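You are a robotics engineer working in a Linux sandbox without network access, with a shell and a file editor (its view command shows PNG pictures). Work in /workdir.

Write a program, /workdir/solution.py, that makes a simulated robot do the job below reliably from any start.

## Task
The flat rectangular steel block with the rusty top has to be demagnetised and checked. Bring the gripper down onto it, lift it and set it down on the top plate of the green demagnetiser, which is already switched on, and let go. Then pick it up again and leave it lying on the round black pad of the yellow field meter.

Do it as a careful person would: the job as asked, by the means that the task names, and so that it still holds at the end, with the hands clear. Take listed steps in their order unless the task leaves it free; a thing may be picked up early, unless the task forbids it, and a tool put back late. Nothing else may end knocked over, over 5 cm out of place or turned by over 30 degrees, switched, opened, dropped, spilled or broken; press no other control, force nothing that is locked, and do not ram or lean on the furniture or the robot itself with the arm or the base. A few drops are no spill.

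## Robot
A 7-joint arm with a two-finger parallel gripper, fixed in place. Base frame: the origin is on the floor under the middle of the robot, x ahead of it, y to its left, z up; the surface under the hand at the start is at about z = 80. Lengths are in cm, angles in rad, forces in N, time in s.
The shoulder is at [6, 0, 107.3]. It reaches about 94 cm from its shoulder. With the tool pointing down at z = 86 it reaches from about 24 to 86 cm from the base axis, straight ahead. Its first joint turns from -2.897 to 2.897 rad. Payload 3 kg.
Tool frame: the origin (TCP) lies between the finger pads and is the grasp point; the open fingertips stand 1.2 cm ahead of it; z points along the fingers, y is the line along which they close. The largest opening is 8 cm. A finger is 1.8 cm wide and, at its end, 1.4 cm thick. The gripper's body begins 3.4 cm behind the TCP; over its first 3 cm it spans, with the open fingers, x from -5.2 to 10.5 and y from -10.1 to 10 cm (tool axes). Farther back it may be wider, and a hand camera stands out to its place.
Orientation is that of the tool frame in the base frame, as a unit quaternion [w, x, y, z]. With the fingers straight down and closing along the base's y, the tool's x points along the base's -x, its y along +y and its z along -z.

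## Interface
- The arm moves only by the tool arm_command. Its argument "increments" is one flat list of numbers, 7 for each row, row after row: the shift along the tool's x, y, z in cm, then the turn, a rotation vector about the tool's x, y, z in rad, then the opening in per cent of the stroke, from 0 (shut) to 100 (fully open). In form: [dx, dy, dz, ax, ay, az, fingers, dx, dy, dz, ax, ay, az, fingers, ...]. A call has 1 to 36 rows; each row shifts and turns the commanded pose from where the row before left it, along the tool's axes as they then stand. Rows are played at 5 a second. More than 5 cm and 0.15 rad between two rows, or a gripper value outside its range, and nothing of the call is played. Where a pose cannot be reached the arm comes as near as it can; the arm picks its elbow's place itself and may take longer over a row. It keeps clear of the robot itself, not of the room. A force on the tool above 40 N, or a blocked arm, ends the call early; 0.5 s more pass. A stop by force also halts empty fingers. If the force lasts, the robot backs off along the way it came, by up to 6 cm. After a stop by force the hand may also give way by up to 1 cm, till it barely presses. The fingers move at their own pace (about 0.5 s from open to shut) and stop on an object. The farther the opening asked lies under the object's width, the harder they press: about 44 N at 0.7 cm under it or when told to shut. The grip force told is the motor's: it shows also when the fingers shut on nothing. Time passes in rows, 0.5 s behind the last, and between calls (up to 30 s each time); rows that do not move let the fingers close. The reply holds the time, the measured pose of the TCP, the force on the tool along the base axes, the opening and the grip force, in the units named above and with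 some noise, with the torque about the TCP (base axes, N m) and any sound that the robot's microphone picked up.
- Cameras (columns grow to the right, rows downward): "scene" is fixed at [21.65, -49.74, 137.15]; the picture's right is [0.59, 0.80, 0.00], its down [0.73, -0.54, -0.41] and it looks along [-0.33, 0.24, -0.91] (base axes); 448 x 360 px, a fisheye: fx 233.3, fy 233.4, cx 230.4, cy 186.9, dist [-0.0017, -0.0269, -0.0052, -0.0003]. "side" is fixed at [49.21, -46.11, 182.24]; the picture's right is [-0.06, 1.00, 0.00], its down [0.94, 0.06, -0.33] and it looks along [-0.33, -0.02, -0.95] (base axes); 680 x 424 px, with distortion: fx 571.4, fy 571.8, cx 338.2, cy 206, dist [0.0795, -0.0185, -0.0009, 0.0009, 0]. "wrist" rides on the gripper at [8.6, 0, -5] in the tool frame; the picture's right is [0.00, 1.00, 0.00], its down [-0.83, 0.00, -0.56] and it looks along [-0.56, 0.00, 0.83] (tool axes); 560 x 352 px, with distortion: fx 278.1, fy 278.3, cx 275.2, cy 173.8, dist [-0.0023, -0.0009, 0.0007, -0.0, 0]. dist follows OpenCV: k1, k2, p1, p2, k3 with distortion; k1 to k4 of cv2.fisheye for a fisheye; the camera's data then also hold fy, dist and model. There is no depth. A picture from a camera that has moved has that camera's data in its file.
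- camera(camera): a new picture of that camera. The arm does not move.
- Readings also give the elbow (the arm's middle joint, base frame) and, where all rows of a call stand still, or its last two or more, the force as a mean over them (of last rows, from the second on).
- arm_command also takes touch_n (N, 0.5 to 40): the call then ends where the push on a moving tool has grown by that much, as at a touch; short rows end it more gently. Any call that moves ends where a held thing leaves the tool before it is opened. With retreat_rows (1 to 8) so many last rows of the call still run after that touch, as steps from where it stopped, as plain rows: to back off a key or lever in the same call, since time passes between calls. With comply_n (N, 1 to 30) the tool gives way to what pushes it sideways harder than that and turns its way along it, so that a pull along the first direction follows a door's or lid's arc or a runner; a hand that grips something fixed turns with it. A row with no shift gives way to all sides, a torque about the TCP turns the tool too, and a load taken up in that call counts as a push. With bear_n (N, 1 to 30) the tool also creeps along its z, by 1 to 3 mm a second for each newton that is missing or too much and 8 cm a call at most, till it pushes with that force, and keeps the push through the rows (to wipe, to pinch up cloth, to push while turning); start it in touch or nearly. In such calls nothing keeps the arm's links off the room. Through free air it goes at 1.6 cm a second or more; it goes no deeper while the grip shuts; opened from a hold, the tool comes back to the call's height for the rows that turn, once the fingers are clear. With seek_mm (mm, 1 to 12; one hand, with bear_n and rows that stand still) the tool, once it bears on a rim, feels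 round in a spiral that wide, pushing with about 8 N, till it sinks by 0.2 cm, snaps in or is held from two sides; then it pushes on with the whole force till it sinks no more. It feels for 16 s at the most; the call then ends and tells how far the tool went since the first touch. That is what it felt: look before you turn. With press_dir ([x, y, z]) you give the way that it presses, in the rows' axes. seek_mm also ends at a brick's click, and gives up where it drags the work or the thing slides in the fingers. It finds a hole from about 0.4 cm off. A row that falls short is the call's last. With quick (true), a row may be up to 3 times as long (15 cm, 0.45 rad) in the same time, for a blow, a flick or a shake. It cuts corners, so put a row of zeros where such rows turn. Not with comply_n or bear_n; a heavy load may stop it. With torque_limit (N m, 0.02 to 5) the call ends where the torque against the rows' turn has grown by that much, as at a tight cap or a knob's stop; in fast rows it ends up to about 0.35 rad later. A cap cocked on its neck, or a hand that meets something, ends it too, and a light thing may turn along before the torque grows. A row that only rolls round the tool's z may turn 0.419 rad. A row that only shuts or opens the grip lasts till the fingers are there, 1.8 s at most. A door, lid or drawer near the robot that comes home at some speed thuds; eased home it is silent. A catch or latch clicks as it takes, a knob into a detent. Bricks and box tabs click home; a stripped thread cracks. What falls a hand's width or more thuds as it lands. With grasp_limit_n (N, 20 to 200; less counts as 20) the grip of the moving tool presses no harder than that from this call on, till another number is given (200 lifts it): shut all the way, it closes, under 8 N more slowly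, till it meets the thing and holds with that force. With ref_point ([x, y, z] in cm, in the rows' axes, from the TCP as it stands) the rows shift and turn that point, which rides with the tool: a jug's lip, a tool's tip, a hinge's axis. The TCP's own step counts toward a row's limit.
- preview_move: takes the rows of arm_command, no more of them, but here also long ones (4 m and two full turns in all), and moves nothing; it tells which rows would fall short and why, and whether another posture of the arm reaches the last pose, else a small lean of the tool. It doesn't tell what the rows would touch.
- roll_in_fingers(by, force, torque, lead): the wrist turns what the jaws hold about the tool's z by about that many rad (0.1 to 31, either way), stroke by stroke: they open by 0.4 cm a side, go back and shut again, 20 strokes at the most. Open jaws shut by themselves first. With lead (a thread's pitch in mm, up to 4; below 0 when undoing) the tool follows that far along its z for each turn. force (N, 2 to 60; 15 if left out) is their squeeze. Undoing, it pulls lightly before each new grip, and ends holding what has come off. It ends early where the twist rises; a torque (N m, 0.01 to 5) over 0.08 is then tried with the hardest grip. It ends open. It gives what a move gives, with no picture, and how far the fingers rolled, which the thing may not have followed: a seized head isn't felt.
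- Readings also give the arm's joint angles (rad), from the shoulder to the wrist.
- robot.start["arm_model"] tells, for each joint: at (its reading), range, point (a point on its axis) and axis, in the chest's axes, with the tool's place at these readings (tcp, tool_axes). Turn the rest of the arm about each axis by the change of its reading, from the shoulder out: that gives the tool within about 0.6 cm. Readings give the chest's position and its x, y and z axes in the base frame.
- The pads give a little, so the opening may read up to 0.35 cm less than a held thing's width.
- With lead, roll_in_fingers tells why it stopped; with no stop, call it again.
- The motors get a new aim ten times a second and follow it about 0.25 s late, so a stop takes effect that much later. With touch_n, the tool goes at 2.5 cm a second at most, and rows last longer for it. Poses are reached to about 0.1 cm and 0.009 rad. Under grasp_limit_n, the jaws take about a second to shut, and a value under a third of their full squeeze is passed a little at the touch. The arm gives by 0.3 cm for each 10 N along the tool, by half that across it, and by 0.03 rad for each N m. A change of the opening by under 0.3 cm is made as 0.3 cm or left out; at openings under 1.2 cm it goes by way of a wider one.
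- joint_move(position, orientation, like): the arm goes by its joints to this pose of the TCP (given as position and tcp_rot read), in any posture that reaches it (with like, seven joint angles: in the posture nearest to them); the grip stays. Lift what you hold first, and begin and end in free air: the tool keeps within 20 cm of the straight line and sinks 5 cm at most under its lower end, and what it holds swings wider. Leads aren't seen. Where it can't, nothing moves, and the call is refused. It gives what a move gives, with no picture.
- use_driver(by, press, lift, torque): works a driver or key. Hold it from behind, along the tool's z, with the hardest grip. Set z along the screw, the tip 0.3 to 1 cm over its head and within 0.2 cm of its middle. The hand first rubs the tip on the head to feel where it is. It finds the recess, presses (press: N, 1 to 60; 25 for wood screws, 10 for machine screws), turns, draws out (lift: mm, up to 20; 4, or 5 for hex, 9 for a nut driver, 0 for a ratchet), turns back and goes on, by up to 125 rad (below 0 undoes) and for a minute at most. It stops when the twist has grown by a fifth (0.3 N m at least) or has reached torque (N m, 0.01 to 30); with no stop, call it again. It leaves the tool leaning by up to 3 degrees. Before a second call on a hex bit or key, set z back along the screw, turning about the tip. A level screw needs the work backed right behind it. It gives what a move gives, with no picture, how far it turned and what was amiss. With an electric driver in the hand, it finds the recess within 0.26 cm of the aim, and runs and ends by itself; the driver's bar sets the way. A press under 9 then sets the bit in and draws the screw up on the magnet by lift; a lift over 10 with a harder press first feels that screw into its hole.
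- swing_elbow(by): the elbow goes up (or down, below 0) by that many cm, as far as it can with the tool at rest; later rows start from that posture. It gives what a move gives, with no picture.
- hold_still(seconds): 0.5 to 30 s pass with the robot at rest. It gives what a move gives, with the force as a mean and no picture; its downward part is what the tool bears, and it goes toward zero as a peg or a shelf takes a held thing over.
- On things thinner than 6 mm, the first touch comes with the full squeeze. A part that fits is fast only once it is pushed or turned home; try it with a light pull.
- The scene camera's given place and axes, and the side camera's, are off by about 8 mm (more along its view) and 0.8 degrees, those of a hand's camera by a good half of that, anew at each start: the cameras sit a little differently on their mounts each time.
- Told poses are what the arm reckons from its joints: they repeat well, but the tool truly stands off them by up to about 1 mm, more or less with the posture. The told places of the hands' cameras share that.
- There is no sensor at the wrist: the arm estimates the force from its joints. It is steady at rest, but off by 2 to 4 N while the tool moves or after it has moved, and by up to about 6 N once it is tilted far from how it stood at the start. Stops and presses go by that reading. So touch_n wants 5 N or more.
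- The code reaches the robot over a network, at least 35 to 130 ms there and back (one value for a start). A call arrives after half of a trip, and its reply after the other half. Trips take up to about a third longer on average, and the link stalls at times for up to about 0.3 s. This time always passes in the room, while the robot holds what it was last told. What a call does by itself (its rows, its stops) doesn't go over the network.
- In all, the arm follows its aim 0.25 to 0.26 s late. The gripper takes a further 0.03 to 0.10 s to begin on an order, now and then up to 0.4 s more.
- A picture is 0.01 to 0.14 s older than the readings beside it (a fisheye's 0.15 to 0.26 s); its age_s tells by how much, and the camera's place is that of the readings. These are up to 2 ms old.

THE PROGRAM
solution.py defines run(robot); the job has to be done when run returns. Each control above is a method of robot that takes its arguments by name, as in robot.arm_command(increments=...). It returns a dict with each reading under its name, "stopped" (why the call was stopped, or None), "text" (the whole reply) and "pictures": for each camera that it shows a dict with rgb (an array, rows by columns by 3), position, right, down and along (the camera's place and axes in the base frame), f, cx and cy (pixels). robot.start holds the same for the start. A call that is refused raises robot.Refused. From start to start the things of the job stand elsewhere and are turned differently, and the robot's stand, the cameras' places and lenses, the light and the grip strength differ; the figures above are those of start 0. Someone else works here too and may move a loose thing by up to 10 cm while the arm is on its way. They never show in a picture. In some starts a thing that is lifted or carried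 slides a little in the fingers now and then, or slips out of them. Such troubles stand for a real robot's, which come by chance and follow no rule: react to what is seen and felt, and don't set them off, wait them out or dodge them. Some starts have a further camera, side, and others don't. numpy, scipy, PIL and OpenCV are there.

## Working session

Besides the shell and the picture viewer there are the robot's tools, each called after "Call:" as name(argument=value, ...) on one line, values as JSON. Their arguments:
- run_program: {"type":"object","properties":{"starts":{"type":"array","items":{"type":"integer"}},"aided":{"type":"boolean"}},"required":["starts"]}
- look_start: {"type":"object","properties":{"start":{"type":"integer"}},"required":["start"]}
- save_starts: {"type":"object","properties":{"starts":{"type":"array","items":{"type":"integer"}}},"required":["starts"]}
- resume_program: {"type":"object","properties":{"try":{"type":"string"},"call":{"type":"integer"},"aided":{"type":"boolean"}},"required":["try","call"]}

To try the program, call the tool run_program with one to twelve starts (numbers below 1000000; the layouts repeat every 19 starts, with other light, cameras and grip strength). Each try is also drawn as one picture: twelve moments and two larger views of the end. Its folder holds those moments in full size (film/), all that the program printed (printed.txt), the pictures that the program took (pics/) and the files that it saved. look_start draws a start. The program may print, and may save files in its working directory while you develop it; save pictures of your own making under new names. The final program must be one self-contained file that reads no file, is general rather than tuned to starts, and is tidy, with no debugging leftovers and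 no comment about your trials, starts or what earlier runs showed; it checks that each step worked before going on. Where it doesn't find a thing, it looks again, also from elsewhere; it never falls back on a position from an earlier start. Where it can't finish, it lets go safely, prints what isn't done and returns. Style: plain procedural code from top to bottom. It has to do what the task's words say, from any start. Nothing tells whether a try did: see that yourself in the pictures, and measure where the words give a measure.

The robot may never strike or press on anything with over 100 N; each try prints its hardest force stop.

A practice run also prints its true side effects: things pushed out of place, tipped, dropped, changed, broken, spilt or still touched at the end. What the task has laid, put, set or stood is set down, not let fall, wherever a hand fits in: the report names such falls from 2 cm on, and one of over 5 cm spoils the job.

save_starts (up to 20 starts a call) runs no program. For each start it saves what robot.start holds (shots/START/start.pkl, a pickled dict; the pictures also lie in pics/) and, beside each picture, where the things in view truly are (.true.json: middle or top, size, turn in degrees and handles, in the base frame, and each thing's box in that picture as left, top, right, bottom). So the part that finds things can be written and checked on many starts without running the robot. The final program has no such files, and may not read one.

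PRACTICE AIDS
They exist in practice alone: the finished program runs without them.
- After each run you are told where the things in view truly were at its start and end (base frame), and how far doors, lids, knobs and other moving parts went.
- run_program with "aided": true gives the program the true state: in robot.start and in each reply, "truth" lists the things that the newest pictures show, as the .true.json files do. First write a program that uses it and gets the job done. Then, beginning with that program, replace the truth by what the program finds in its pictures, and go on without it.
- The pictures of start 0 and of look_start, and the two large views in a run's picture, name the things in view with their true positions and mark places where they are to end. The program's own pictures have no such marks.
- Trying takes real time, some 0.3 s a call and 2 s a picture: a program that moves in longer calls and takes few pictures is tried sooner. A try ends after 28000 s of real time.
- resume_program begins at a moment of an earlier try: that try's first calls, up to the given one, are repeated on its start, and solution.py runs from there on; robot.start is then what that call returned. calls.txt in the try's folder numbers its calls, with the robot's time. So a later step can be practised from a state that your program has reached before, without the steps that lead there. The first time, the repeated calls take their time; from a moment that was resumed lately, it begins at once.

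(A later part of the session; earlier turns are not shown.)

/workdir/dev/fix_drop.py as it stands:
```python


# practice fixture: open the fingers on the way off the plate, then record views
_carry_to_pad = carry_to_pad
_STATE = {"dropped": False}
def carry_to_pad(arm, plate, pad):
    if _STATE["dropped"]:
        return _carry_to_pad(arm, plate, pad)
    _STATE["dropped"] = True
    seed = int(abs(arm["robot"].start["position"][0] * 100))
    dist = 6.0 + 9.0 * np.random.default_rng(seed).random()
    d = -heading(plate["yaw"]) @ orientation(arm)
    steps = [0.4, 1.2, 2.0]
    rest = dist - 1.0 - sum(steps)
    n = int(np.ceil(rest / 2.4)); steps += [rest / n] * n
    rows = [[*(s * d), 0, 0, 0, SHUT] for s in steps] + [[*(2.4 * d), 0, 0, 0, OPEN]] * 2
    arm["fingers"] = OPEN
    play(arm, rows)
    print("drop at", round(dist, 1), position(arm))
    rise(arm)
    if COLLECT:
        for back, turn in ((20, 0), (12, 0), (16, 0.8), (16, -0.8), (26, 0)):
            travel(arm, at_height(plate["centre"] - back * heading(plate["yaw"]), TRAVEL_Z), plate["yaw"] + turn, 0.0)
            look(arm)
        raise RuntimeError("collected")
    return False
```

```bash
cd /workdir && sed -n 330,780p src/prog.py
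```

```text
        return None
    block = max(fits, key=lambda fit: fit["score"])
    facing, view = max((((view["eye"] - block["centre"]) @ block["axes"][:, 2], view) for view in views), key=lambda pair: abs(pair[0]))
    block["axes"] = block["axes"] * [1, np.sign(facing), np.sign(facing)]
    if rust_share(view, block) < 0.2:
        block["axes"] = block["axes"] * [1, -1, -1]
    return block


# Moving the arm

def position(arm):
    return np.array(arm["now"]["position"], float)


def orientation(arm):
    w, x, y, z = arm["now"]["tcp_rot"]
    return Rotation.from_quat([x, y, z, w]).as_matrix()


def attitude(arm):
    """The tool's yaw and lean."""
    axes = orientation(arm)
    return np.arctan2(-axes[0, 1], axes[1, 1]), np.arctan2(-axes[2, 0], -axes[2, 2])


def polar(point, yaw, lean):
    """A pose as radius, azimuth, height, roll and lean, the roll being within the wrist's range."""
    roll = wrap(yaw - azimuth(point) - np.pi / 4) + np.pi / 4
    return np.array([gap_between(point, SHOULDER), azimuth(point), point[2], roll, lean])


def play(arm, rows, **options):
    for first in range(0, len(rows), 36):
        increments = [float(number) for row in rows[first:first + 36] for number in row]
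        arm["now"] = arm["robot"].arm_command(increments=increments, **options)
        if arm["now"]["stopped"]:
            return


def move(arm, target, yaw, lean, step=3.5, **options):
    """Go smoothly to a pose along an arc round the shoulder; tells whether the tool got there."""
    point, axes = position(arm), orientation(arm)
    begin = polar(point, *attitude(arm))
    change = polar(target, yaw, lean) - begin
    length = np.linalg.norm(change[:3] * [1, begin[0] + max(change[0], 0), 1])
    turn = np.hypot(change[1] + change[3], change[4])
    ramp = (np.arange(np.ceil(max(length / step, turn / 0.13)) + 3) + 0.5) / 3
    speeds = np.minimum(np.minimum(ramp, ramp[::-1]), 1)
    rows = []
    for part in np.cumsum(speeds) / speeds.sum():
        radius, bearing, z, roll, tilt = begin + part * change
        next_point, next_axes = SHOULDER + radius * heading(bearing) + z * UP, tool_axes(bearing + roll, tilt)
        rows.append([*(next_point - point) @ axes, *Rotation.from_matrix(axes.T @ next_axes).as_rotvec(), arm["fingers"]])
        point, axes = next_point, next_axes
    play(arm, rows, **options)
    return np.linalg.norm(position(arm) - target) < 0.7


def shift(arm, target, **options):
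    """Go to a point without turning the tool."""
    return move(arm, target, *attitude(arm), **options)


def travel(arm, target, yaw, lean):
    """Take the empty hand to a pose: straight to the travelling height, across at it, then straight on to the pose."""
    if min(position(arm)[2], target[2]) < TRAVEL_Z + 5:
        if abs(position(arm)[2] - TRAVEL_Z) > 1.5:
            shift(arm, at_height(position(arm), TRAVEL_Z))
        if abs(target[2] - TRAVEL_Z) > 1.5:
            move(arm, at_height(target, TRAVEL_Z), yaw, lean)
    return move(arm, target, yaw, lean)


def set_fingers(arm, *openings, **options):
    arm["fingers"] = openings[-1]
    play(arm, [[0] * 6 + [opening] for opening in openings], **options)


def holding(arm):
    """Whether something is between the shut fingers; a slack grip is shut again first."""
    if arm["fingers"] == SHUT and arm["now"]["finger_force"] < 10:
        set_fingers(arm, SHUT, SHUT, SHUT)
    return arm["fingers"] == SHUT and arm["now"]["finger_gap"] > 1


def release(arm):
    """Ease the grip, then open it."""
    opening = arm["now"]["finger_gap"] / 8 * OPEN
    set_fingers(arm, *np.clip([opening - 1, opening + 5, OPEN], SHUT, OPEN))


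def rise(arm):
    shift(arm, at_height(position(arm), TRAVEL_Z), step=2.5)


def look(arm):
    picture = arm["robot"].camera(camera="wrist")["pictures"]["wrist"]
    return make_view(picture, orientation(arm) @ arm["mount"])


# Looking for the things

def search(arm, finders, near):
    """Look over the bench from two rings round the robot until each finder has found its thing.

    The search spreads from the direction of the point near, and later from the things found so far.
    """
    found = {}
    for radius, z, lean in ((32, 112, 0.03), (27, 119, 0.15)):
        bearings = [bearing for bearing in azimuth(near) + 0.5 * np.arange(-4, 5) if abs(bearing) < 2.6]
        while bearings and len(found) < len(finders):
            focus = azimuth(np.mean([thing["centre"] for thing in found.values()] or [near], axis=0))
            bearing = bearings.pop(np.argmin(np.abs(np.array(bearings) - focus)))
            travel(arm, SHOULDER + radius * heading(bearing) + z * UP, bearing, lean)
            view = look(arm)
            for name, finder in finders.items():
                thing = found.get(name) or finder(view)
                if thing:
                    found[name] = thing
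    if len(found) < len(finders):
        raise RuntimeError("found no " + " and no ".join(name for name in finders if name not in found))
    return found


def measure_pad(arm, centre):
    """The pad from close by. Three views with the hand turned also tell how far the camera sits off its told place."""
    for _ in range(3):
        terms, sightings = [], []
        for turn in (0.0, -0.9, 0.9):
            travel(arm, at_height(centre, TRAVEL_Z), azimuth(centre) + turn, 0.0)
            view = look(arm)
            pad = find_pad(view)
            if not pad or pad["cover"] < 0.7:
                break
            centre = pad["centre"]
            sightings.append(view["eye"] + (centre - view["eye"]) * PAD_RADIUS / pad["radius"] - PAD_Z * UP)
            terms.append(np.hstack([np.eye(3)[:, :2], -orientation(arm)]))
        else:
            terms, sightings = np.vstack(terms), np.concatenate(sightings)
            unknowns = np.linalg.lstsq(terms, sightings, rcond=None)[0]
            if np.abs(terms @ unknowns - sightings).max() < 0.15:
                arm["mount"] = arm["mount"] + unknowns[2:]
                return {"centre": at_height(unknowns, PAD_Z)}
        centre = search(arm, {"pad": find_pad}, centre)["pad"]["centre"]
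    raise RuntimeError("the views of the pad do not agree")


def measure_plate(arm, rough):
    """The plate from close by."""
    for _ in range(3):
        for back in (9.0, 13.0):
            travel(arm, at_height(rough["centre"] - back * heading(rough["yaw"]), TRAVEL_Z), rough["yaw"], 0.16)
            plate = find_plate(look(arm))
            if plate:
                return plate
        rough = search(arm, {"plate": find_plate}, rough["centre"])["plate"]
    raise RuntimeError("the plate does not show from close by")


def spot_block(arm):
    """Look for the block under the hand, then from farther back, then from all round."""
    here = position(arm)
    block = find_block(look(arm))
    for back in (6.0, 16.0):
        if not block and gap_between(here, SHOULDER) - back > 28:
            stand = at_height(here - back * heading(azimuth(here)), TRAVEL_Z)
            travel(arm, stand, azimuth(here), lean_to_reach(stand))
            block = find_block(look(arm))
    return block or search(arm, {"block": find_block}, here)["block"]


def hover_over(arm, block, goal, other_way):
    """Bring the open fingers over the block, following it until two looks in a row agree.

    Gives the block as last seen, and the yaw and lean at which to grip it so that the goal is within reach.
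    """
    for _ in range(TRIES):
        centre = block["centre"]
        roll = wrap(block["yaw"] - azimuth(centre), np.pi)
        if other_way and roll < 0.35 and lean_to_reach(centre) == 0:
            roll += np.pi
        yaw, lean = azimuth(centre) + roll, lean_to_reach(centre, goal["centre"])
        back = -tool_axes(yaw, lean)[:, 2]
        hover = centre + 7 * back
        if gap_between(position(arm), hover) > 3 or abs(wrap(attitude(arm)[0] - yaw)) > 0.3:
            travel(arm, hover + max(TRAVEL_Z - hover[2], 0) * back, yaw, lean)
        else:
            move(arm, hover, yaw, lean)
        block = spot_block(arm)
        turned = wrap(block["yaw"] - yaw, np.pi)
        if np.linalg.norm(position(arm) - hover) < 0.7 and np.linalg.norm(block["centre"] - centre) < 0.5 and abs(turned) < 0.06:
            return block, yaw + turned, lean
    raise RuntimeError("the hand could not be brought over the block")


def block_in_hand(arm):
    """The held block's pose as the camera sees it."""
    centre, axes = position(arm) - GRIP_ABOVE * UP, level_axes(attitude(arm)[0])
    return fit_block([look(arm)], centre, axes, [0.6, 0.1, 0.5, 0, 0.12, 0.01])


# Handling the block

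def grip(arm, block, yaw, lean):
    """Go down round the block and shut the fingers; tells whether they hold it across its middle."""
    target = block["centre"] + GRIP_ABOVE * UP
    move(arm, target, yaw, lean, step=0.7, touch_n=8)
    if position(arm)[2] > target[2] + 1.4:
        return False
    for _ in range(3):
        set_fingers(arm, SHUT, SHUT, SHUT)
        if abs(arm["now"]["finger_gap"] - BLOCK[1]) > 0.5:
            break
        off_middle = (block_in_hand(arm)["centre"] - position(arm)) @ heading(yaw)
        if abs(off_middle) < 0.6:
            return True
        release(arm)
        shift(arm, position(arm) + off_middle * heading(yaw), step=0.5, touch_n=8)
    release(arm)
    return False


def pick_up(arm, block, goal):
    """Grip the block and lift it; tells whether it hangs in the fingers."""
    for other_way in (False, False, True, False, True):
        block, yaw, lean = hover_over(arm, block, goal, other_way)
        if grip(arm, block, yaw, lean):
            arm["taken_from"] = (position(arm), yaw, lean)
            return carry(arm, at_height(position(arm), max(CARRY_Z, position(arm)[2] + 2.5)), yaw, step=1.5)
        rise(arm)
        block = spot_block(arm)
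    raise RuntimeError("the block could not be gripped")


def carry(arm, target, yaw, step=2.5):
    """Take the block to a point; tells whether it got there. If not, the hand ends open and clear."""
    arrived = move(arm, target, yaw, arm["taken_from"][2], step)
    if arrived and holding(arm):
        return True
    let_go(arm)
    return False


def lower(arm, z):
    """Lower the block until something bears it, no farther than onto height z; tells whether that was felt."""
    shift(arm, at_height(position(arm), z + 1.2), step=0.25, touch_n=10)
    return bool(arm["now"]["stopped"]) and holding(arm)


def let_go(arm):
    """Put the block, if it is still held, back where it was taken from, and leave the hand open and clear."""
    if holding(arm) and arm["taken_from"]:
        point, yaw, lean = arm["taken_from"]
        shift(arm, at_height(position(arm), CARRY_Z), step=2.5)
        for target in (at_height(point, CARRY_Z), point + 2 * UP):
            if holding(arm):
                move(arm, target, yaw, lean, step=2.5)
        if holding(arm):
            lower(arm, BENCH_Z)
    release(arm)
    rise(arm)


def above(arm, goal):
    """The place for the tool that has the block, however it has slid in the fingers, just over the goal's middle."""
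    held = block_in_hand(arm)
    return goal["centre"] + position(arm) - held["centre"] + (half_height(held["axes"]) + 2.5) * UP


def in_front_of(plate):
    return at_height(plate["centre"] - 20 * heading(plate["yaw"]), CARRY_Z)


def carry_to_plate(arm, plate):
    """Bring the block over the plate from its front, and see that the plate is still there."""
    if gap_between(position(arm), plate["centre"]) > 20 and not carry(arm, in_front_of(plate), plate["yaw"]):
        return False
    if not carry(arm, above(arm, plate), plate["yaw"]):
        return False
    if plate_in_place(look(arm), plate):
        return True
    let_go(arm)
    plate.update(measure_plate(arm, plate))
    return False


def carry_to_pad(arm, plate, pad):
    """Draw the block off the plate and bring it over the pad, which is looked at again on the way.

    The block comes to lie across the meter, well away from the key in its corner.
    """
    if gap_between(position(arm), plate["centre"]) < 20 and not carry(arm, in_front_of(plate), plate["yaw"]):
        return False
    yaw = plate["yaw"] + np.pi / 2
    for ahead in (2.0, 2.0, 8.0, -4.0):
        if not carry(arm, at_height(pad["centre"] + ahead * heading(yaw), CARRY_Z), yaw):
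            return False
        seen = find_pad(look(arm))
        if seen:
            moved = gap_between(seen["centre"], pad["centre"])
            pad.update(seen)
            if moved < 0.5:
                return carry(arm, above(arm, pad), yaw)
    let_go(arm)
    pad.update(measure_pad(arm, pad["centre"]))
    return False


def set_down(arm, goal):
    """Set the block down and let go; tells whether it was borne at the goal's height."""
    z = goal["centre"][2]
    borne = lower(arm, z)
    if borne and position(arm)[2] > z + BLOCK[2]:  # it hangs askew: a light push swings it level between the pads
        shift(arm, at_height(position(arm), z + BLOCK[2] - 0.5), step=0.25, touch_n=20)
    if not borne or position(arm)[2] > z + BLOCK[2] + 1.2:
        let_go(arm)
        return False
    release(arm)
    rise(arm)
    return True


def lies_on(block, goal, leeway):
    underside = block["centre"] - BLOCK[2] / 2 * UP
    return gap_between(underside, goal["centre"]) < leeway and abs(underside[2] - goal["centre"][2]) < 1


# Righting a block that has slipped out and tumbled

def survey(arm, near):
    """Look at the bench round a point from three sides for the block in any pose."""
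    for back in (5.0, 12.0):
        stand, views = at_height(near - back * heading(azimuth(near)), TRAVEL_Z), []
        for turn in (-0.8, 0.0, 0.8):
            travel(arm, stand, azimuth(near) + turn, lean_to_reach(stand))
            views.append(look(arm))
        block = find_tumbled_block(views, stand)
        if block:
            return block
    return None


def tip_over(arm, foot, yaw, begin):
    """Swing the block, held 2 cm from its end and standing at the angle begin, over its foot until it lies along yaw."""
    for angle, lean in np.radians([(55, 25), (90, -10), (120, -40), (150, -25), (172, 0)]):
        if angle > begin and holding(arm):
            edge = foot + np.sign(angle - np.pi / 2) * BLOCK[2] / 2 * heading(yaw)
            along = (BLOCK[0] - 2) * (np.sin(angle) * UP - np.cos(angle) * heading(yaw))
            thick = np.sign(np.pi / 2 - angle) * BLOCK[2] / 2 * (np.cos(angle) * UP + np.sin(angle) * heading(yaw))
            move(arm, edge + along + thick, yaw, lean, step=0.5, touch_n=30)


def set_right(arm, block, place):
    """Take the tumbled block to a free place on the bench and tip it there so that the rust comes up."""
    axes = block["axes"]
    on_side, on_end = abs(axes[2, 1]) > 0.7, abs(axes[2, 0]) > 0.7
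    across = axes[:, 2 if on_side else 1]
    yaw = azimuth(block["centre"]) + wrap(np.arctan2(-across[0], across[1]) - azimuth(block["centre"]), np.pi)
    if on_end and axes[:, 2] @ heading(yaw) > 0:
        yaw += np.pi
    point, lean = block["centre"] + max(half_height(axes) - 2, GRIP_ABOVE) * UP, lean_to_reach(block["centre"])
    travel(arm, at_height(point, TRAVEL_Z), yaw, lean)
    move(arm, point, yaw, lean, step=0.7, touch_n=8)
    if position(arm)[2] < point[2] + 1.4:
        set_fingers(arm, SHUT, SHUT, SHUT)
        arm["taken_from"] = (position(arm), yaw, lean)
    new_yaw = azimuth(place) + np.pi / 2
    foot = at_height(place - 3 * heading(new_yaw), BENCH_Z)
    start = foot if on_end or on_side else foot - (BLOCK[0] + BLOCK[2]) / 2 * heading(new_yaw)
    if not (holding(arm) and carry(arm, at_height(position(arm), TRAVEL_Z), yaw, step=1.5)
            and carry(arm, at_height(start, TRAVEL_Z), new_yaw) and lower(arm, BENCH_Z)):
        let_go(arm)
        return
    if on_side:
        away = -np.sign(axes[:, 2] @ heading(yaw + np.pi / 2)) * heading(new_yaw + np.pi / 2)
        release(arm)
        shift(arm, position(arm) + 1.5 * UP, step=0.7)
        shift(arm, position(arm) + 6 * away, step=0.4, touch_n=20)
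    elif on_end:
        tip_over(arm, foot, new_yaw, np.pi / 2)
    elif axes[2, 2] < 0:
        release(arm)
        move(arm, at_height(start - 3 * heading(new_yaw), BENCH_Z + BLOCK[2] / 2), new_yaw, 0.0, step=0.7, touch_n=8)
        set_fingers(arm, *7 * [SHUT], grasp_limit_n=20)
        tip_over(arm, foot, new_yaw, 0.0)
    release(arm)
    set_fingers(arm, OPEN, grasp_limit_n=200)
    rise(arm)


def regain_block(arm, place):
    """The block after it has left the hand, lying rust up; it is righted at the free place if need be."""
    for _ in range(TRIES):
        here = position(arm)
        block = find_block(look(arm))
        if block and block["shown"] > 0.8:
            return block
        block = survey(arm, here)
        if not block:
            return spot_block(arm)
        if block["axes"][2, 2] > 0.8:
            return block
        set_right(arm, block, place)
    raise RuntimeError("the block could not be laid rust up again")


# The job

def do_job(arm, steps):
    """Do the steps, striking each off once it is seen to have worked. After a slip or a miss the step begins again."""
    rough = search(arm, {"pad": find_pad, "plate": find_plate, "block": find_block}, position(arm))
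    pad = measure_pad(arm, rough["pad"]["centre"])
    plate = measure_plate(arm, rough["plate"])
    travel(arm, at_height(in_front_of(plate), TRAVEL_Z), plate["yaw"], 0.0)
    block = rough["block"]
    first_place = block["centre"]

    for _ in range(TRIES):
        placed = pick_up(arm, block, plate) and carry_to_plate(arm, plate) and set_down(arm, plate)
        block = regain_block(arm, first_place)
        if placed and lies_on(block, plate, 2.5):
            break
    else:
        raise RuntimeError("every try at the demagnetiser failed")
    print("Done:", steps.pop(0))

    for _ in range(TRIES):
        placed = pick_up(arm, block, pad) and carry_to_pad(arm, plate, pad) and set_down(arm, pad)
        block = regain_block(arm, first_place)
        if placed and lies_on(block, find_pad(look(arm)) or pad, 1.5):
            break
    else:
        raise RuntimeError("every try at the field meter failed")
    shift(arm, position(arm) + 8 * UP)
    print("Done:", steps.pop(0))


def run(robot):
    arm = {"robot": robot, "now": robot.start, "fingers": OPEN,
           "mount": np.zeros(3),  # how far the wrist camera sits off its told place, in the tool's axes
           "taken_from": None}  # the tool's point, yaw and lean at the last grip
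    steps = ["set the block on the demagnetiser and let go", "leave the block on the field meter's pad"]
    try:
        do_job(arm, steps)
    except (RuntimeError, robot.Refused) as trouble:
        print(f"Stopped: {trouble}. Not done: {'; '.join(steps)}.")
        if arm["fingers"] == SHUT:
            let_go(arm)
        elif position(arm)[2] < TRAVEL_Z - 1:
            rise(arm)
```

```bash
cd /workdir && (cat src/prog.py; echo "COLLECT = False"; cat dev/fix_drop.py dev/wrapper.py) > solution.py && python3 -c "import solution" && rm -rf __pycache__ && echo ok
```

```text
ok
```

Call:
run_program(starts=[138,141,129,130], aided=true)

```text
start 138: the program ran to its end; ended at 202 s after 84 calls; force stops 0; side effects: wire brush tipped; bush was pushed out of place; wire brush was pushed out of place; picture: runs/014_start138/film.png
truly, at the start (base frame, cm): flat steel block middle [28.6, 32.6, 81.7], turned -109.0 degrees; demagnetiser plate top [77.5, -2.0, 88.5], turned -90.0 degrees; field meter pad top [40.0, -12.8, 84.2], turned -90.0 degrees; flanged stub middle [51.5, 36.2, 82.2], turned -90.0 degrees; tare key middle [60.3, 18.0, 85.0], slid to -0.0 (shut 0.0, open 0.2)
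truly, at the end (base frame, cm): flat steel block middle [40.1, -12.9, 85.9], turned -90.0 degrees; demagnetiser plate top [77.5, -2.0, 88.5], turned -90.0 degrees; field meter pad top [40.1, -12.8, 84.2], turned -90.0 degrees; field meter on key middle [34.0, -16.6, 84.1], slid to -0.0 (shut 0.0, open 0.2); field meter middle [39.1, -12.8, 82.1], turned -90.0 degrees; steel bush middle [51.5, -11.5, 83.0], turned -87.0 degrees; steel bush middle [47.9, -4.8, 82.5], turned -126.0 degrees; gauge zero button middle [43.1, -40.2, 109.3], slid to -0.0 (shut 0.0, open 0.4); gauge probe middle [46.5, -42.0, 105.5], slid to 0.0 (shut 0.0, open 10.5); steel bush middle [51.5, 4.7, 82.0], turned -100.0 degrees; gauge on button middle [43.1, -43.8, 109.3], slid to -0.0 (shut 0.0, open 0.4); wire brush middle [58.7, -15.4, 81.4], turned -48.0 degrees; height gauge middle [49.0, -42.0, 104.7], turned -90.0 degrees; demagnetiser switch middle [68.9, -9.4, 84.4], turned to 22.0 degrees (shut -22.0, open 22.0); gauge lever middle [41.0, -47.4, 115.7], turned to 0.0 degrees (shut 0.0, open 70.0); grease tin middle [64.0, 6.7, 81.7], turned -90.0 degrees
truly, parts that move: tare key slides from 0 (shut) to 2 (open) mm: -0 at the start, -0 to -0 on the way, -0 at the end; field meter on key slides from 0 (shut) to 2 (open) mm: -0 at the start, -0 to -0 on the way, -0 at the end; demagnetiser switch turns from -22 (shut) to 22 (open) degrees: 22 at the start, 22 to 22 on the way, 22 at the end; gauge zero button slides from 0 (shut) to 4 (open) mm: -0 at the start, -0 to -0 on the way, -0 at the end; gauge probe slides from 0 (shut) to 105 (open) mm: 0 at the start, 0 to 0 on the way, 0 at the end; gauge on button slides from 0 (shut) to 4 (open) mm: -0 at the start, -0 to -0 on the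 way, -0 at the end; spray bottle trigger turns from 0 (shut) to 20 (open) degrees: -0 at the start, -0 to -0 on the way, -0 at the end; bench light switch turns from -22 (shut) to 22 (open) degrees: -22 at the start, -22 to -22 on the way, -22 at the end
Done: set the block on the demagnetiser and let go
drop at 7.5 [66.11 -2.09 93.51]
Done: leave the block on the field meter's pad

start 141: the program ran to its end; ended at 203 s after 87 calls; force stops 0; side effects: bush was pushed out of place; wire brush was pushed out of place; picture: runs/014_start141/film.png
truly, at the start (base frame, cm): flat steel block middle [51.1, 33.0, 81.7], turned 2.0 degrees; demagnetiser plate top [87.5, -7.0, 88.5], turned -90.0 degrees; field meter pad top [50.0, -6.9, 84.2], turned -90.0 degrees; field meter on key middle [43.9, -10.7, 84.1], slid to -0.0 (shut 0.0, open 0.2); field meter middle [49.0, -6.9, 82.1], turned -90.0 degrees; steel bush middle [61.5, -5.4, 83.0], turned -84.0 degrees; steel bush middle [65.0, 2.6, 82.5], turned -92.0 degrees; steel bush middle [61.5, 10.6, 82.0], turned -100.0 degrees; wire brush middle [74.0, -6.9, 82.0], turned -88.0 degrees; demagnetiser switch middle [78.9, -14.4, 84.4], turned to 22.0 degrees (shut -22.0, open 22.0); height gauge middle [59.0, -47.0, 104.7], turned -90.0 degrees
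truly, at the end (base frame, cm): flat steel block middle [50.1, -6.9, 85.9], turned 90.0 degrees; demagnetiser plate top [87.5, -7.0, 88.5], turned -90.0 degrees; field meter pad top [50.0, -6.9, 84.2], turned -90.0 degrees; field meter on key middle [43.9, -10.7, 84.1], slid to -0.0 (shut 0.0, open 0.2); field meter middle [49.0, -6.9, 82.1], turned -90.0 degrees; steel bush middle [59.0, -4.3, 83.0], turned -133.0 degrees; wire brush middle [59.5, -10.2, 82.0], turned -131.0 degrees; steel bush middle [64.6, 2.6, 82.5], turned -91.0 degrees; steel bush middle [61.5, 10.6, 82.0], turned -100.0 degrees; demagnetiser switch middle [78.9, -14.4, 84.4], turned to 22.0 degrees (shut -22.0, open 22.0); grease tin middle [74.0, 12.6, 81.7], turned -90.0 degrees; tare key middle [70.3, 23.9, 85.0], slid to -0.0 (shut 0.0, open 0.2); height gauge middle [59.0, -47.0, 104.7], turned -90.0 degrees
truly, parts that move: field meter on key slides from 0 (shut) to 2 (open) mm: -0 at the start, -0 to -0 on the way, -0 at the end; demagnetiser switch turns from -22 (shut) to 22 (open) degrees: 22 at the start, 22 to 22 on the way, 22 at the end; gauge probe slides from 0 (shut) to 105 (open) mm: 0 at the start, 0 to 0 on the way, 0 at the end; tare key slides from 0 (shut) to 2 (open) mm: -0 at the start, -0 to -0 on the way, -0 at the end
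Done: set the block on the demagnetiser and let go
drop at 8.0 [75.23 -6.89 93.34]
Done: leave the block on the field meter's pad

start 129: the program ran to its end; ended at 108 s after 58 calls; force stops 0; side effects: none; picture: runs/014_start129/film.png
truly, at the start (base frame, cm): flat steel block middle [29.3, 53.7, 81.7], turned -128.0 degrees; demagnetiser plate top [82.5, -2.0, 88.5], turned -90.0 degrees; field meter pad top [45.0, 10.4, 84.2], turned -90.0 degrees; steel bush middle [56.5, 27.9, 82.0], turned -100.0 degrees; tare key middle [65.3, 41.2, 85.0], slid to -0.0 (shut 0.0, open 0.2); steel bush middle [60.0, 19.9, 82.5], turned -92.0 degrees; field meter middle [44.0, 10.4, 82.1], turned -90.0 degrees; steel bush middle [56.5, 11.9, 83.0], turned -84.0 degrees; field meter on key middle [38.9, 6.6, 84.1], slid to -0.0 (shut 0.0, open 0.2); grease tin middle [69.0, 29.9, 81.7], turned -90.0 degrees; flanged stub middle [56.5, 59.4, 82.2], turned -90.0 degrees
truly, at the end (base frame, cm): flat steel block middle [45.0, 10.3, 85.9], turned -90.0 degrees; demagnetiser plate top [82.5, -2.0, 88.5], turned -90.0 degrees; field meter pad top [45.0, 10.4, 84.2], turned -90.0 degrees; field meter on key middle [38.9, 6.6, 84.1], slid to -0.0 (shut 0.0, open 0.2); field meter middle [44.1, 10.4, 82.1], turned -90.0 degrees; steel bush middle [56.5, 11.9, 83.0], turned -84.0 degrees; steel bush middle [60.0, 19.9, 82.5], turned -92.0 degrees; steel bush middle [56.5, 27.9, 82.0], turned -100.0 degrees; wire brush middle [69.4, 14.7, 82.0], turned -70.0 degrees; grease tin middle [69.1, 30.2, 81.7], turned -91.0 degrees; demagnetiser switch middle [73.9, -9.4, 84.4], turned to 22.0 degrees (shut -22.0, open 22.0); tare key middle [65.3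, 41.2, 85.0], slid to -0.0 (shut 0.0, open 0.2)
truly, parts that move: tare key slides from 0 (shut) to 2 (open) mm: -0 at the start, -0 to -0 on the way, -0 at the end; field meter on key slides from 0 (shut) to 2 (open) mm: -0 at the start, -0 to -0 on the way, -0 at the end; demagnetiser switch turns from -22 (shut) to 22 (open) degrees: 22 at the start, 22 to 22 on the way, 22 at the end; spray bottle trigger turns from 0 (shut) to 20 (open) degrees: -0 at the start, -0 to -0 on the way, -0 at the end; gauge probe slides from 0 (shut) to 105 (open) mm: 0 at the start, 0 to 0 on the way, 0 at the end
Done: set the block on the demagnetiser and let go
drop at 12.3 [66.11 -2.13 93.53]
Done: leave the block on the field meter's pad

start 130: the program ran to its end; ended at 232 s after 86 calls; force stops 0; side effects: none; picture: runs/014_start130/film.png
truly, at the start (base frame, cm): flat steel block middle [33.6, 52.5, 81.7], turned 92.0 degrees; demagnetiser plate top [77.5, -7.0, 88.5], turned -90.0 degrees; field meter pad top [40.0, 8.4, 84.2], turned -90.0 degrees; field meter middle [39.0, 8.4, 82.1], turned -90.0 degrees; field meter on key middle [33.9, 4.6, 84.1], slid to -0.0 (shut 0.0, open 0.2); steel bush middle [51.5, 9.9, 83.0], turned -84.0 degrees; steel bush middle [55.0, 17.9, 82.5], turned -92.0 degrees; steel bush middle [51.5, 25.9, 82.0], turned -100.0 degrees; wire brush middle [64.0, 8.4, 82.0], turned -88.0 degrees; grease tin middle [64.0, 27.9, 81.7], turned -90.0 degrees; tare key middle [60.3, 39.2, 85.0], slid to -0.0 (shut 0.0, open 0.2); demagnetiser switch middle [68.9, -14.4, 84.4], turned to 22.0 degrees (shut -22.0, open 22.0)
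truly, at the end (base frame, cm): flat steel block middle [40.0, 8.4, 85.9], turned 90.0 degrees; demagnetiser plate top [77.5, -7.0, 88.5], turned -90.0 degrees; field meter pad top [40.1, 8.4, 84.2], turned -90.0 degrees; field meter on key middle [34.0, 4.6, 84.1], slid to -0.0 (shut 0.0, open 0.2); field meter middle [39.1, 8.4, 82.1], turned -90.0 degrees; steel bush middle [51.5, 9.9, 83.0], turned -84.0 degrees; steel bush middle [55.0, 17.9, 82.5], turned -92.0 degrees; steel bush middle [51.5, 25.9, 82.0], turned -100.0 degrees; wire brush middle [61.6, 11.2, 82.0], turned -88.0 degrees; grease tin middle [64.0, 28.8, 81.7], turned -95.0 degrees; tare key middle [60.3, 39.2, 85.0], slid to -0.0 (shut 0.0, open 0.2); demagnetiser switch middle [68.9, -14.4, 84.4], turned to 22.0 degrees (shut -22.0, open 22.0)
truly, parts that move: field meter on key slides from 0 (shut) to 2 (open) mm: -0 at the start, -0 to -0 on the way, -0 at the end; tare key slides from 0 (shut) to 2 (open) mm: -0 at the start, -0 to -0 on the way, -0 at the end; demagnetiser switch turns from -22 (shut) to 22 (open) degrees: 22 at the start, 22 to 22 on the way, 22 at the end
Done: set the block on the demagnetiser and let go
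drop at 10.2 [63.16 -7.19 93.47]
Done: leave the block on the field meter's pad
```

```bash
cd /workdir && for s in 130 141; do echo == $s; awk '/carry_to_pad -> False/{f=1} f' runs/014_start$s/log.txt | cut -c1-175 | grep -v "find_pad\|find_plate" | head -80; done
```

```text
== 130
      carry_to_pad -> False
 37 pic regain_block/look
      TRUE [56.8, -12.1, 81.7] yaw -2.23 tilt 180
      find_block -> None
 38 t75 regain_block/survey/travel/move [58.22, -6.53, 96.46] F[1.0, -1.0, -0.0] gap 8.00/0  
 39 pic regain_block/survey/look
      TRUE [56.8, -12.1, 81.7] yaw -2.23 tilt 180
 40 t78 regain_block/survey/travel/move [58.25, -6.49, 96.54] F[-0.0, -1.0, -2.0] gap 8.00/0  
 41 pic regain_block/survey/look
      TRUE [56.8, -12.1, 81.7] yaw -2.23 tilt 180
 42 t80 regain_block/survey/travel/move [58.26, -6.48, 96.49] F[-2.0, -2.0, -2.0] gap 8.00/0  
 43 pic regain_block/survey/look
      TRUE [56.8, -12.1, 81.7] yaw -2.23 tilt 180
      find_tumbled_block -> None
 44 t110 regain_block/survey/travel/move [51.39, -5.6, 96.5] F[-1.0, -2.0, -2.0] gap 8.00/0  
 45 pic regain_block/survey/look
      TRUE [56.8, -12.1, 81.7] yaw -2.23 tilt 180
 46 t112 regain_block/survey/travel/move [51.3, -5.62, 96.49] F[-1.0, -2.0, -2.0] gap 8.00/0  
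 47 pic regain_block/survey/look
      TRUE [56.8, -12.1, 81.7] yaw -2.23 tilt 180
 48 t115 regain_block/survey/travel/move [51.25, -5.61, 96.5] F[-1.0, -2.0, -1.0] gap 8.00/0  
 49 pic regain_block/survey/look
      TRUE [56.8, -12.1, 81.7] yaw -2.23 tilt 180
      find_tumbled_block -> {'centre': [56.65, -12.1, 81.83], 'yaw': 0.91, 'score': 0.67, 'shown': 0.9} up [0.01, 0.03, -1.0]
 50 t140 set_right/travel/move [56.66, -12.08, 96.51] F[1.0, -2.0, -2.0] gap 8.00/0  
 51 t147 regain_block/set_right/move [56.71, -12.08, 82.2] F[-0.0, -2.0, -3.0] gap 8.00/0  
 52 t148 regain_block/set_right/set_fingers [56.71, -12.07, 82.2] F[-3.0, -2.0, 1.0] gap 6.00/28  
 53 t152 set_right/carry/move [56.69, -12.1, 96.5] F[-0.0, -2.0, -18.0] gap 6.00/28  
 54 t159 set_right/carry/move [42.56, 47.14, 96.52] F[-1.0, -1.0, -16.0] gap 6.00/28  
 55 t167 lower/shift/move [42.53, 47.16, 87.85] F[1.0, -1.0, -18.0] gap 6.00/28  
 56 t173 lower/shift/move [42.63, 47.12, 82.2] F[-1.0, -2.0, -14.0] gap 6.00/27 stopped in row 26: the force on the tool changed by as much as was ask 
      lower -> True
 57 t174 set_right/release/set_fingers [42.6, 47.1, 82.19] F[-1.0, -1.0, -0.0] gap 8.00/0  
 58 t177 regain_block/set_right/move [45.08, 45.74, 81.79] F[-1.0, -0.0, -1.0] gap 8.00/0  
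 59 t180 regain_block/set_right/set_fingers [45.11, 45.73, 81.82] F[-1.0, -1.0, -1.0] gap 6.00/17  
 60 t184 set_right/tip_over/move [40.75, 48.09, 87.21] F[0.0, -1.0, -13.0] gap 6.00/16  
 61 t187 set_right/tip_over/move [36.72, 50.42, 88.83] F[2.0, -2.0, 2.0] gap 6.00/16  
 62 t190 set_right/tip_over/move [32.77, 52.52, 88.08] F[5.0, 1.0, 9.0] gap 6.00/16  
 63 t193 set_right/tip_over/move [29.34, 54.01, 85.28] F[-1.0, 2.0, 3.0] gap 6.00/16  
 64 t195 set_right/tip_over/move [28.68, 54.34, 83.11] F[-2.0, -0.0, -2.0] gap 4.47/15 stopped in row 6: the held thing left the tool; the commanded pose is  
      tip_over -> None
 65 t197 set_right/release/set_fingers [28.68, 54.31, 83.13] F[-1.0, -3.0, -1.0] gap 7.97/0  
 66 t198 regain_block/set_right/set_fingers [28.66, 54.31, 83.12] F[-1.0, -3.0, -1.0] gap 7.97/0  
 67 t200 set_right/rise/shift/move [28.71, 54.37, 96.49] F[0.0, -1.0, -3.0] gap 7.97/0  
      set_right -> None
 68 pic regain_block/look
      TRUE [33.1, 51.9, 81.7] yaw 2.60 tilt 0
      find_block -> {'centre': [32.95, 51.88, 81.75], 'yaw': 2.61, 'score': 0.74, 'shown': 1.0} up [0.0, 0.0, 1.0]
 69 t202 pick_up/hover_over/travel/move [33.01, 51.87, 96.54] F[-1.0, -3.0, -1.0] gap 7.97/0  
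 70 pic pick_up/hover_over/spot_block/look
      TRUE [33.1, 51.9, 81.7] yaw 2.60 tilt 0
      find_block -> {'centre': [33.03, 51.84, 81.75], 'yaw': 2.6, 'score': 0.77, 'shown': 1.0} up [0.0, 0.0, 1.0]
 71 t205 pick_up/hover_over/move [33.04, 51.86, 88.71] F[-0.0, -3.0, -1.0] gap 7.97/0  
 72 pic pick_up/hover_over/spot_block/look
      TRUE [33.1, 51.9, 81.7] yaw 2.60 tilt 0
      find_block -> {'centre': [33.01, 51.79, 81.75], 'yaw': 2.61, 'score': 0.64, 'shown': 0.89} up [0.0, 0.0, 1.0]
 73 t210 pick_up/grip/move [33.0, 51.78, 82.05] F[-1.0, -3.0, -0.0] gap 7.97/0  
 74 t211 pick_up/grip/set_fingers [32.99, 51.76, 82.07] F[-1.0, -3.0, -1.0] gap 6.00/28  
 75 pic grip/block_in_hand/look
      TRUE [33.0, 51.8, 81.7] yaw 2.62 tilt 0
      block_in_hand -> {'centre': [32.96, 51.71, 81.7], 'yaw': 2.61, 'score': 0.45, 'shown': 0.66} up [-0.0, -0.0, 1.0]
      grip -> True
 76 t214 pick_up/carry/move [32.95, 51.8, 93.41] F[0.0, -2.0, -18.0] gap 6.00/28  
      pick_up -> True
 77 t220 carry_to_pad/carry_to_pad/carry/move [39.78, 10.32, 93.54] F[-1.0, -2.0, -17.0] gap 6.00/28  
 78 pic carry_to_pad/carry_to_pad/look
      TRUE [39.8, 10.3, 93.2] yaw 1.55 tilt 0
 79 pic carry_to_pad/above/block_in_hand/look
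      TRUE [39.8, 10.3, 93.2] yaw 1.57 tilt 0
      block_in_hand -> {'centre': [39.72, 10.26, 93.26], 'yaw': 1.55, 'score': 0.51, 'shown': 0.71} up [0.01, 0.0, 1.0]
 80 t222 carry_to_pad/carry_to_pad/carry/move [39.92, 8.44, 88.72] F[-1.0, -3.0, -15.0] gap 6.00/28  
      carry_to_pad -> True
 81 t226 lower/shift/move [39.92, 8.43, 86.27] F[-11.0, -5.0, 2.0] gap 6.00/28 stopped in row 15: the force on the tool changed by as much as was ask 
      lower -> True
 82 t227 set_down/release/set_fingers [39.93, 8.36, 86.25] F[-1.0, -2.0, -2.0] gap 8.00/0  
 83 t229 set_down/rise/shift/move [39.89, 8.38, 96.54] F[-0.0, -1.0, -2.0] gap 8.00/0  
      set_down -> True
 84 pic regain_block/look
      TRUE [40.0, 8.4, 85.9] yaw 1.57 tilt 0
      find_block -> {'centre': [39.89, 8.39, 86.0], 'yaw': 1.57, 'score': 0.83, 'shown': 1.0} up [0.0, 0.0, 1.0]
== 141
      carry_to_pad -> False
 46 pic regain_block/look
      find_block -> None
 47 t84 regain_block/survey/travel/move [70.2, -6.43, 96.44] F[-0.0, -0.0, 0.0] gap 7.99/0  
 48 pic regain_block/survey/look
 49 t87 regain_block/survey/travel/move [70.18, -6.45, 96.49] F[0.0, -1.0, -0.0] gap 7.99/0  
 50 pic regain_block/survey/look
 51 t90 regain_block/survey/travel/move [70.21, -6.45, 96.54] F[-1.0, 0.0, -1.0] gap 7.99/0  
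 52 pic regain_block/survey/look
      find_tumbled_block -> {'centre': [69.63, -9.02, 81.78], 'yaw': 0.09, 'score': 0.7, 'shown': 0.93} up [0.01, 0.05, -1.0]
 53 t117 set_right/travel/move [69.64, -9.04, 96.48] F[0.0, 2.0, 1.0] gap 7.99/0  
 54 t124 regain_block/set_right/move [69.62, -8.98, 82.04] F[-1.0, -0.0, -1.0] gap 7.99/0  
 55 t125 regain_block/set_right/set_fingers [69.6, -8.99, 82.05] F[-2.0, 1.0, 1.0] gap 6.01/36  
 56 t129 set_right/carry/move [69.53, -9.04, 96.45] F[1.0, 1.0, -18.0] gap 6.01/36  
 57 t133 set_right/carry/move [56.35, 24.9, 96.54] F[-1.0, -0.0, -17.0] gap 6.01/36  
 58 t141 lower/shift/move [56.37, 24.93, 87.9] F[0.0, -1.0, -17.0] gap 6.01/36  
 59 t147 lower/shift/move [56.31, 24.93, 82.05] F[0.0, 1.0, -16.0] gap 6.01/36 stopped in row 27: the force on the tool changed by as much as was ask 
      lower -> True
 60 t149 set_right/release/set_fingers [56.33, 24.91, 82.01] F[-0.0, 1.0, -0.0] gap 7.99/0  
 61 t151 regain_block/set_right/move [58.2, 22.44, 81.77] F[-1.0, 1.0, 0.0] gap 7.99/0  
 62 t154 regain_block/set_right/set_fingers [58.18, 22.42, 81.77] F[-1.0, 1.0, -0.0] gap 6.01/18  
 63 t158 set_right/tip_over/move [55.23, 26.48, 87.19] F[0.0, -0.0, -13.0] gap 6.01/22  
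 64 t161 set_right/tip_over/move [52.67, 30.22, 88.89] F[1.0, -4.0, 6.0] gap 6.01/23  
 65 t165 set_right/tip_over/move [49.94, 33.95, 88.4] F[5.0, -1.0, 19.0] gap 6.01/23  
 66 t166 set_right/tip_over/move [49.54, 34.56, 87.66] F[0.0, -4.0, -4.0] gap 6.01/21 stopped in row 6: the force on the tool changed by as much as was aske 
 67 t169 set_right/tip_over/move [47.94, 37.23, 85.98] F[-1.0, 1.0, -3.0] gap 6.01/20 stopped in row 12: the force on the tool changed by as much as was ask 
      tip_over -> None
 68 t171 set_right/release/set_fingers [47.92, 37.34, 86.16] F[-2.0, 3.0, 1.0] gap 7.99/0  
 69 t172 regain_block/set_right/set_fingers [47.92, 37.34, 86.16] F[-2.0, 3.0, 1.0] gap 7.99/0  
 70 t174 set_right/rise/shift/move [48.01, 37.18, 96.34] F[1.0, 0.0, -1.0] gap 7.99/0  
      set_right -> None
 71 pic regain_block/look
      TRUE [48.7, 36.2, 81.7] yaw 2.18 tilt 0
      find_block -> {'centre': [48.69, 36.37, 81.75], 'yaw': 2.18, 'score': 0.79, 'shown': 1.0} up [0.0, 0.0, 1.0]
 72 t176 pick_up/hover_over/move [48.69, 36.4, 88.84] F[-0.0, 0.0, -0.0] gap 7.99/0  
 73 pic pick_up/hover_over/spot_block/look
      TRUE [48.7, 36.2, 81.7] yaw 2.18 tilt 0
      find_block -> {'centre': [48.68, 36.24, 81.75], 'yaw': 2.17, 'score': 0.76, 'shown': 1.0} up [0.0, 0.0, 1.0]
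 74 t181 pick_up/grip/move [48.61, 36.22, 81.94] F[0.0, -0.0, -0.0] gap 7.99/0  
 75 t182 pick_up/grip/set_fingers [48.61, 36.23, 82.05] F[-3.0, -1.0, 0.0] gap 6.01/36  
 76 pic grip/block_in_hand/look
      TRUE [48.6, 36.2, 81.8] yaw 2.18 tilt 0
      block_in_hand -> {'centre': [48.48, 36.16, 81.74], 'yaw': 2.18, 'score': 0.54, 'shown': 0.72} up [-0.01, 0.0, 1.0]
      grip -> True
 77 t185 pick_up/carry/move [48.56, 36.22, 93.4] F[0.0, 1.0, -17.0] gap 6.01/36  
      pick_up -> True
 78 t190 carry_to_pad/carry_to_pad/carry/move [49.98, -4.96, 93.34] F[-0.0, 0.0, -16.0] gap 6.01/36  
 79 pic carry_to_pad/carry_to_pad/look
      TRUE [50.0, -5.0, 93.0] yaw 1.57 tilt 1
 80 pic carry_to_pad/above/block_in_hand/look
      TRUE [50.0, -5.0, 93.0] yaw 1.57 tilt 1
      block_in_hand -> {'centre': [49.84, -4.92, 93.03], 'yaw': 1.57, 'score': 0.55, 'shown': 0.72} up [0.0, -0.0, 1.0]
 81 t192 carry_to_pad/carry_to_pad/carry/move [50.13, -6.83, 88.75] F[1.0, -0.0, -16.0] gap 6.01/36  
      carry_to_pad -> True
 82 t196 lower/shift/move [50.12, -6.88, 86.26] F[-0.0, 1.0, -17.0] gap 6.01/36 stopped in row 14: the force on the tool changed by as much as was ask 
      lower -> True
 83 t197 set_down/release/set_fingers [50.07, -6.89, 86.27] F[0.0, -1.0, -1.0] gap 7.99/0  
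 84 t199 set_down/rise/shift/move [50.09, -6.88, 96.5] F[0.0, -0.0, -1.0] gap 7.99/0  
      set_down -> True
 85 pic regain_block/look
      TRUE [50.1, -6.9, 85.9] yaw 1.57 tilt 0
      find_block -> {'centre': [50.06, -6.9, 86.0], 'yaw': 1.57, 'score': 0.85, 'shown': 1.0} up [0.0, 0.0, 1.0]
 86 pic look
      TRUE [50.1, -6.9, 85.9] yaw 1.57 tilt 0
 87 t203 shift/move [50.15, -6.9, 104.5] F[1.0, 1.0, -1.0] gap 7.99/0  
```

View /workdir/runs/014_start130/film.png

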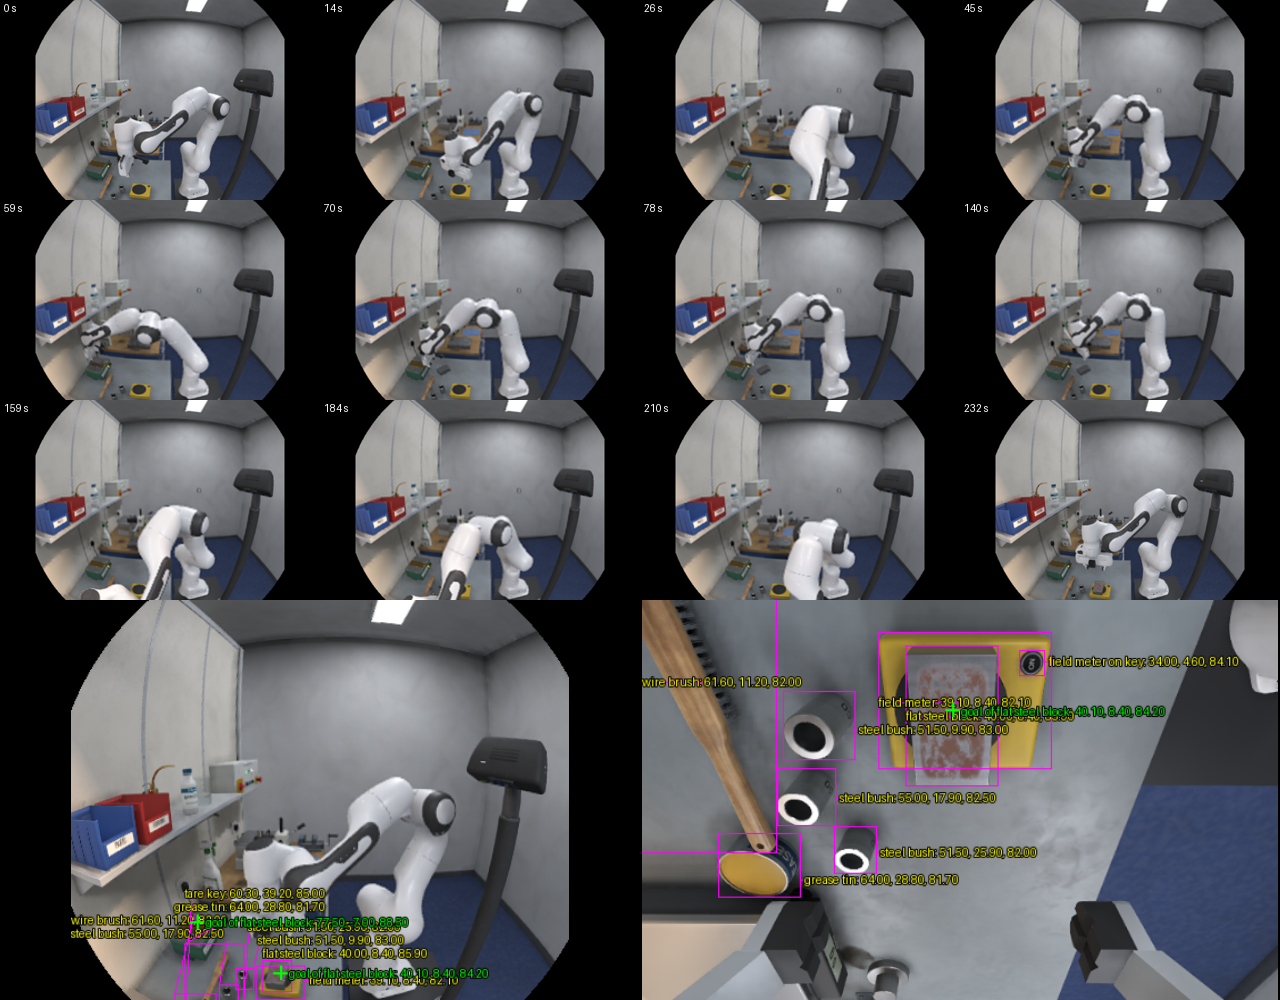

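```bash
cd /workdir && for s in 138 129; do echo == $s; awk '/carry_to_pad -> False/{f=1} f' runs/014_start$s/log.txt | cut -c1-175 | grep -v "find_pad\|find_plate" | awk '/pick_up\/grip/{exit} 1' | head -70; done
```

```text
== 138
      carry_to_pad -> False
 41 pic regain_block/look
      TRUE [57.7, -1.1, 81.7] yaw 0.03 tilt 180
      find_block -> None
 42 t79 regain_block/survey/travel/move [61.11, -1.92, 96.55] F[-1.0, -2.0, 1.0] gap 8.00/0  
 43 pic regain_block/survey/look
      TRUE [57.7, -1.1, 81.7] yaw 0.03 tilt 180
 44 t82 regain_block/survey/travel/move [61.14, -1.95, 96.5] F[0.0, -2.0, 0.0] gap 8.00/0  
 45 pic regain_block/survey/look
      TRUE [57.7, -1.1, 81.7] yaw 0.03 tilt 180
 46 t84 regain_block/survey/travel/move [61.09, -1.85, 96.48] F[-1.0, -0.0, 0.0] gap 8.00/0  
 47 pic regain_block/survey/look
      TRUE [57.7, -1.1, 81.7] yaw 0.03 tilt 180
      find_tumbled_block -> {'centre': [57.77, -1.23, 81.92], 'yaw': 0.03, 'score': 0.61, 'shown': 0.77} up [-0.01, 0.01, -1.0]
 48 t112 set_right/travel/move [57.73, -1.23, 96.42] F[-1.0, -1.0, -0.0] gap 8.00/0  
 49 t118 regain_block/set_right/move [57.77, -1.21, 82.22] F[-2.0, -1.0, 1.0] gap 8.00/0  
 50 t120 regain_block/set_right/set_fingers [57.76, -1.2, 82.24] F[-1.0, -1.0, 0.0] gap 6.00/20  
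 51 t123 set_right/carry/move [57.73, -1.22, 96.41] F[0.0, -1.0, -17.0] gap 6.00/20  
 52 t129 set_right/carry/move [36.89, 26.41, 96.54] F[0.0, -2.0, -15.0] gap 6.00/21  
 53 t136 lower/shift/move [36.93, 26.4, 88.02] F[-3.0, 0.0, -14.0] gap 6.00/20  
 54 t142 lower/shift/move [36.84, 26.43, 82.5] F[-0.0, -1.0, -16.0] gap 6.00/20 stopped in row 25: the force on the tool changed by as much as was ask 
      lower -> True
 55 t144 set_right/release/set_fingers [36.93, 26.48, 82.42] F[-0.0, -0.0, -1.0] gap 8.00/0  
 56 t146 regain_block/set_right/move [39.28, 24.75, 81.77] F[0.0, -0.0, 1.0] gap 8.00/0  
 57 t148 regain_block/set_right/set_fingers [39.29, 24.77, 81.79] F[0.0, 1.0, 1.0] gap 6.00/19  
 58 t153 set_right/tip_over/move [35.35, 27.58, 87.2] F[-1.0, -1.0, -10.0] gap 6.00/20  
 59 t156 set_right/tip_over/move [31.61, 30.5, 88.72] F[2.0, -5.0, 8.0] gap 6.00/20  
 60 t159 set_right/tip_over/move [27.98, 33.03, 87.97] F[5.0, 0.0, 16.0] gap 6.00/19  
 61 t162 set_right/tip_over/move [24.74, 35.23, 85.71] F[-3.0, 1.0, 17.0] gap 6.00/20  
 62 t164 set_right/tip_over/move [24.39, 35.04, 83.93] F[1.0, -2.0, -9.0] gap 3.68/20 stopped in row 5: the held thing left the tool; the commanded pose is  
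      tip_over -> None
 63 t166 set_right/release/set_fingers [24.37, 35.13, 83.91] F[-0.0, 1.0, 0.0] gap 8.00/0  
 64 t167 regain_block/set_right/set_fingers [24.36, 35.12, 83.9] F[-0.0, 1.0, 0.0] gap 8.00/0  
 65 t169 set_right/rise/shift/move [24.36, 35.1, 96.8] F[-0.0, -2.0, -0.0] gap 8.00/0  
      set_right -> None
 66 pic regain_block/look
      TRUE [28.0, 32.9, 81.7] yaw -0.72 tilt 0
      find_block -> {'centre': [27.99, 33.02, 81.75], 'yaw': 2.43, 'score': 0.7, 'shown': 1.0} up [0.0, 0.0, 1.0]
 67 t172 pick_up/hover_over/travel/move [28.01, 33.03, 96.51] F[-1.0, 0.0, 1.0] gap 8.00/0  
 68 pic pick_up/hover_over/spot_block/look
      TRUE [28.0, 32.9, 81.7] yaw -0.72 tilt 0
      find_block -> {'centre': [28.07, 32.98, 81.75], 'yaw': 2.43, 'score': 0.74, 'shown': 1.0} up [0.0, 0.0, 1.0]
 69 t174 pick_up/hover_over/move [28.02, 33.0, 88.74] F[-0.0, -0.0, 3.0] gap 8.00/0  
 70 pic pick_up/hover_over/spot_block/look
      TRUE [28.0, 32.9, 81.7] yaw -0.72 tilt 0
      find_block -> {'centre': [28.04, 32.92, 81.75], 'yaw': 2.43, 'score': 0.72, 'shown': 0.96} up [0.0, 0.0, 1.0]
== 129
      carry_to_pad -> False
 41 pic regain_block/look
      TRUE [68.8, -1.9, 81.7] yaw 3.04 tilt 0
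      find_block -> {'centre': [68.77, -1.96, 81.75], 'yaw': 3.05, 'score': 0.62, 'shown': 0.97} up [0.0, 0.0, 1.0]
 42 t81 pick_up/hover_over/move [68.83, -1.96, 88.77] F[0.0, -0.0, 2.0] gap 8.00/0  
 43 pic pick_up/hover_over/spot_block/look
      TRUE [68.8, -1.9, 81.7] yaw 3.04 tilt 0
      find_block -> {'centre': [68.9, -1.92, 81.75], 'yaw': 3.04, 'score': 0.64, 'shown': 1.0} up [0.0, 0.0, 1.0]
```

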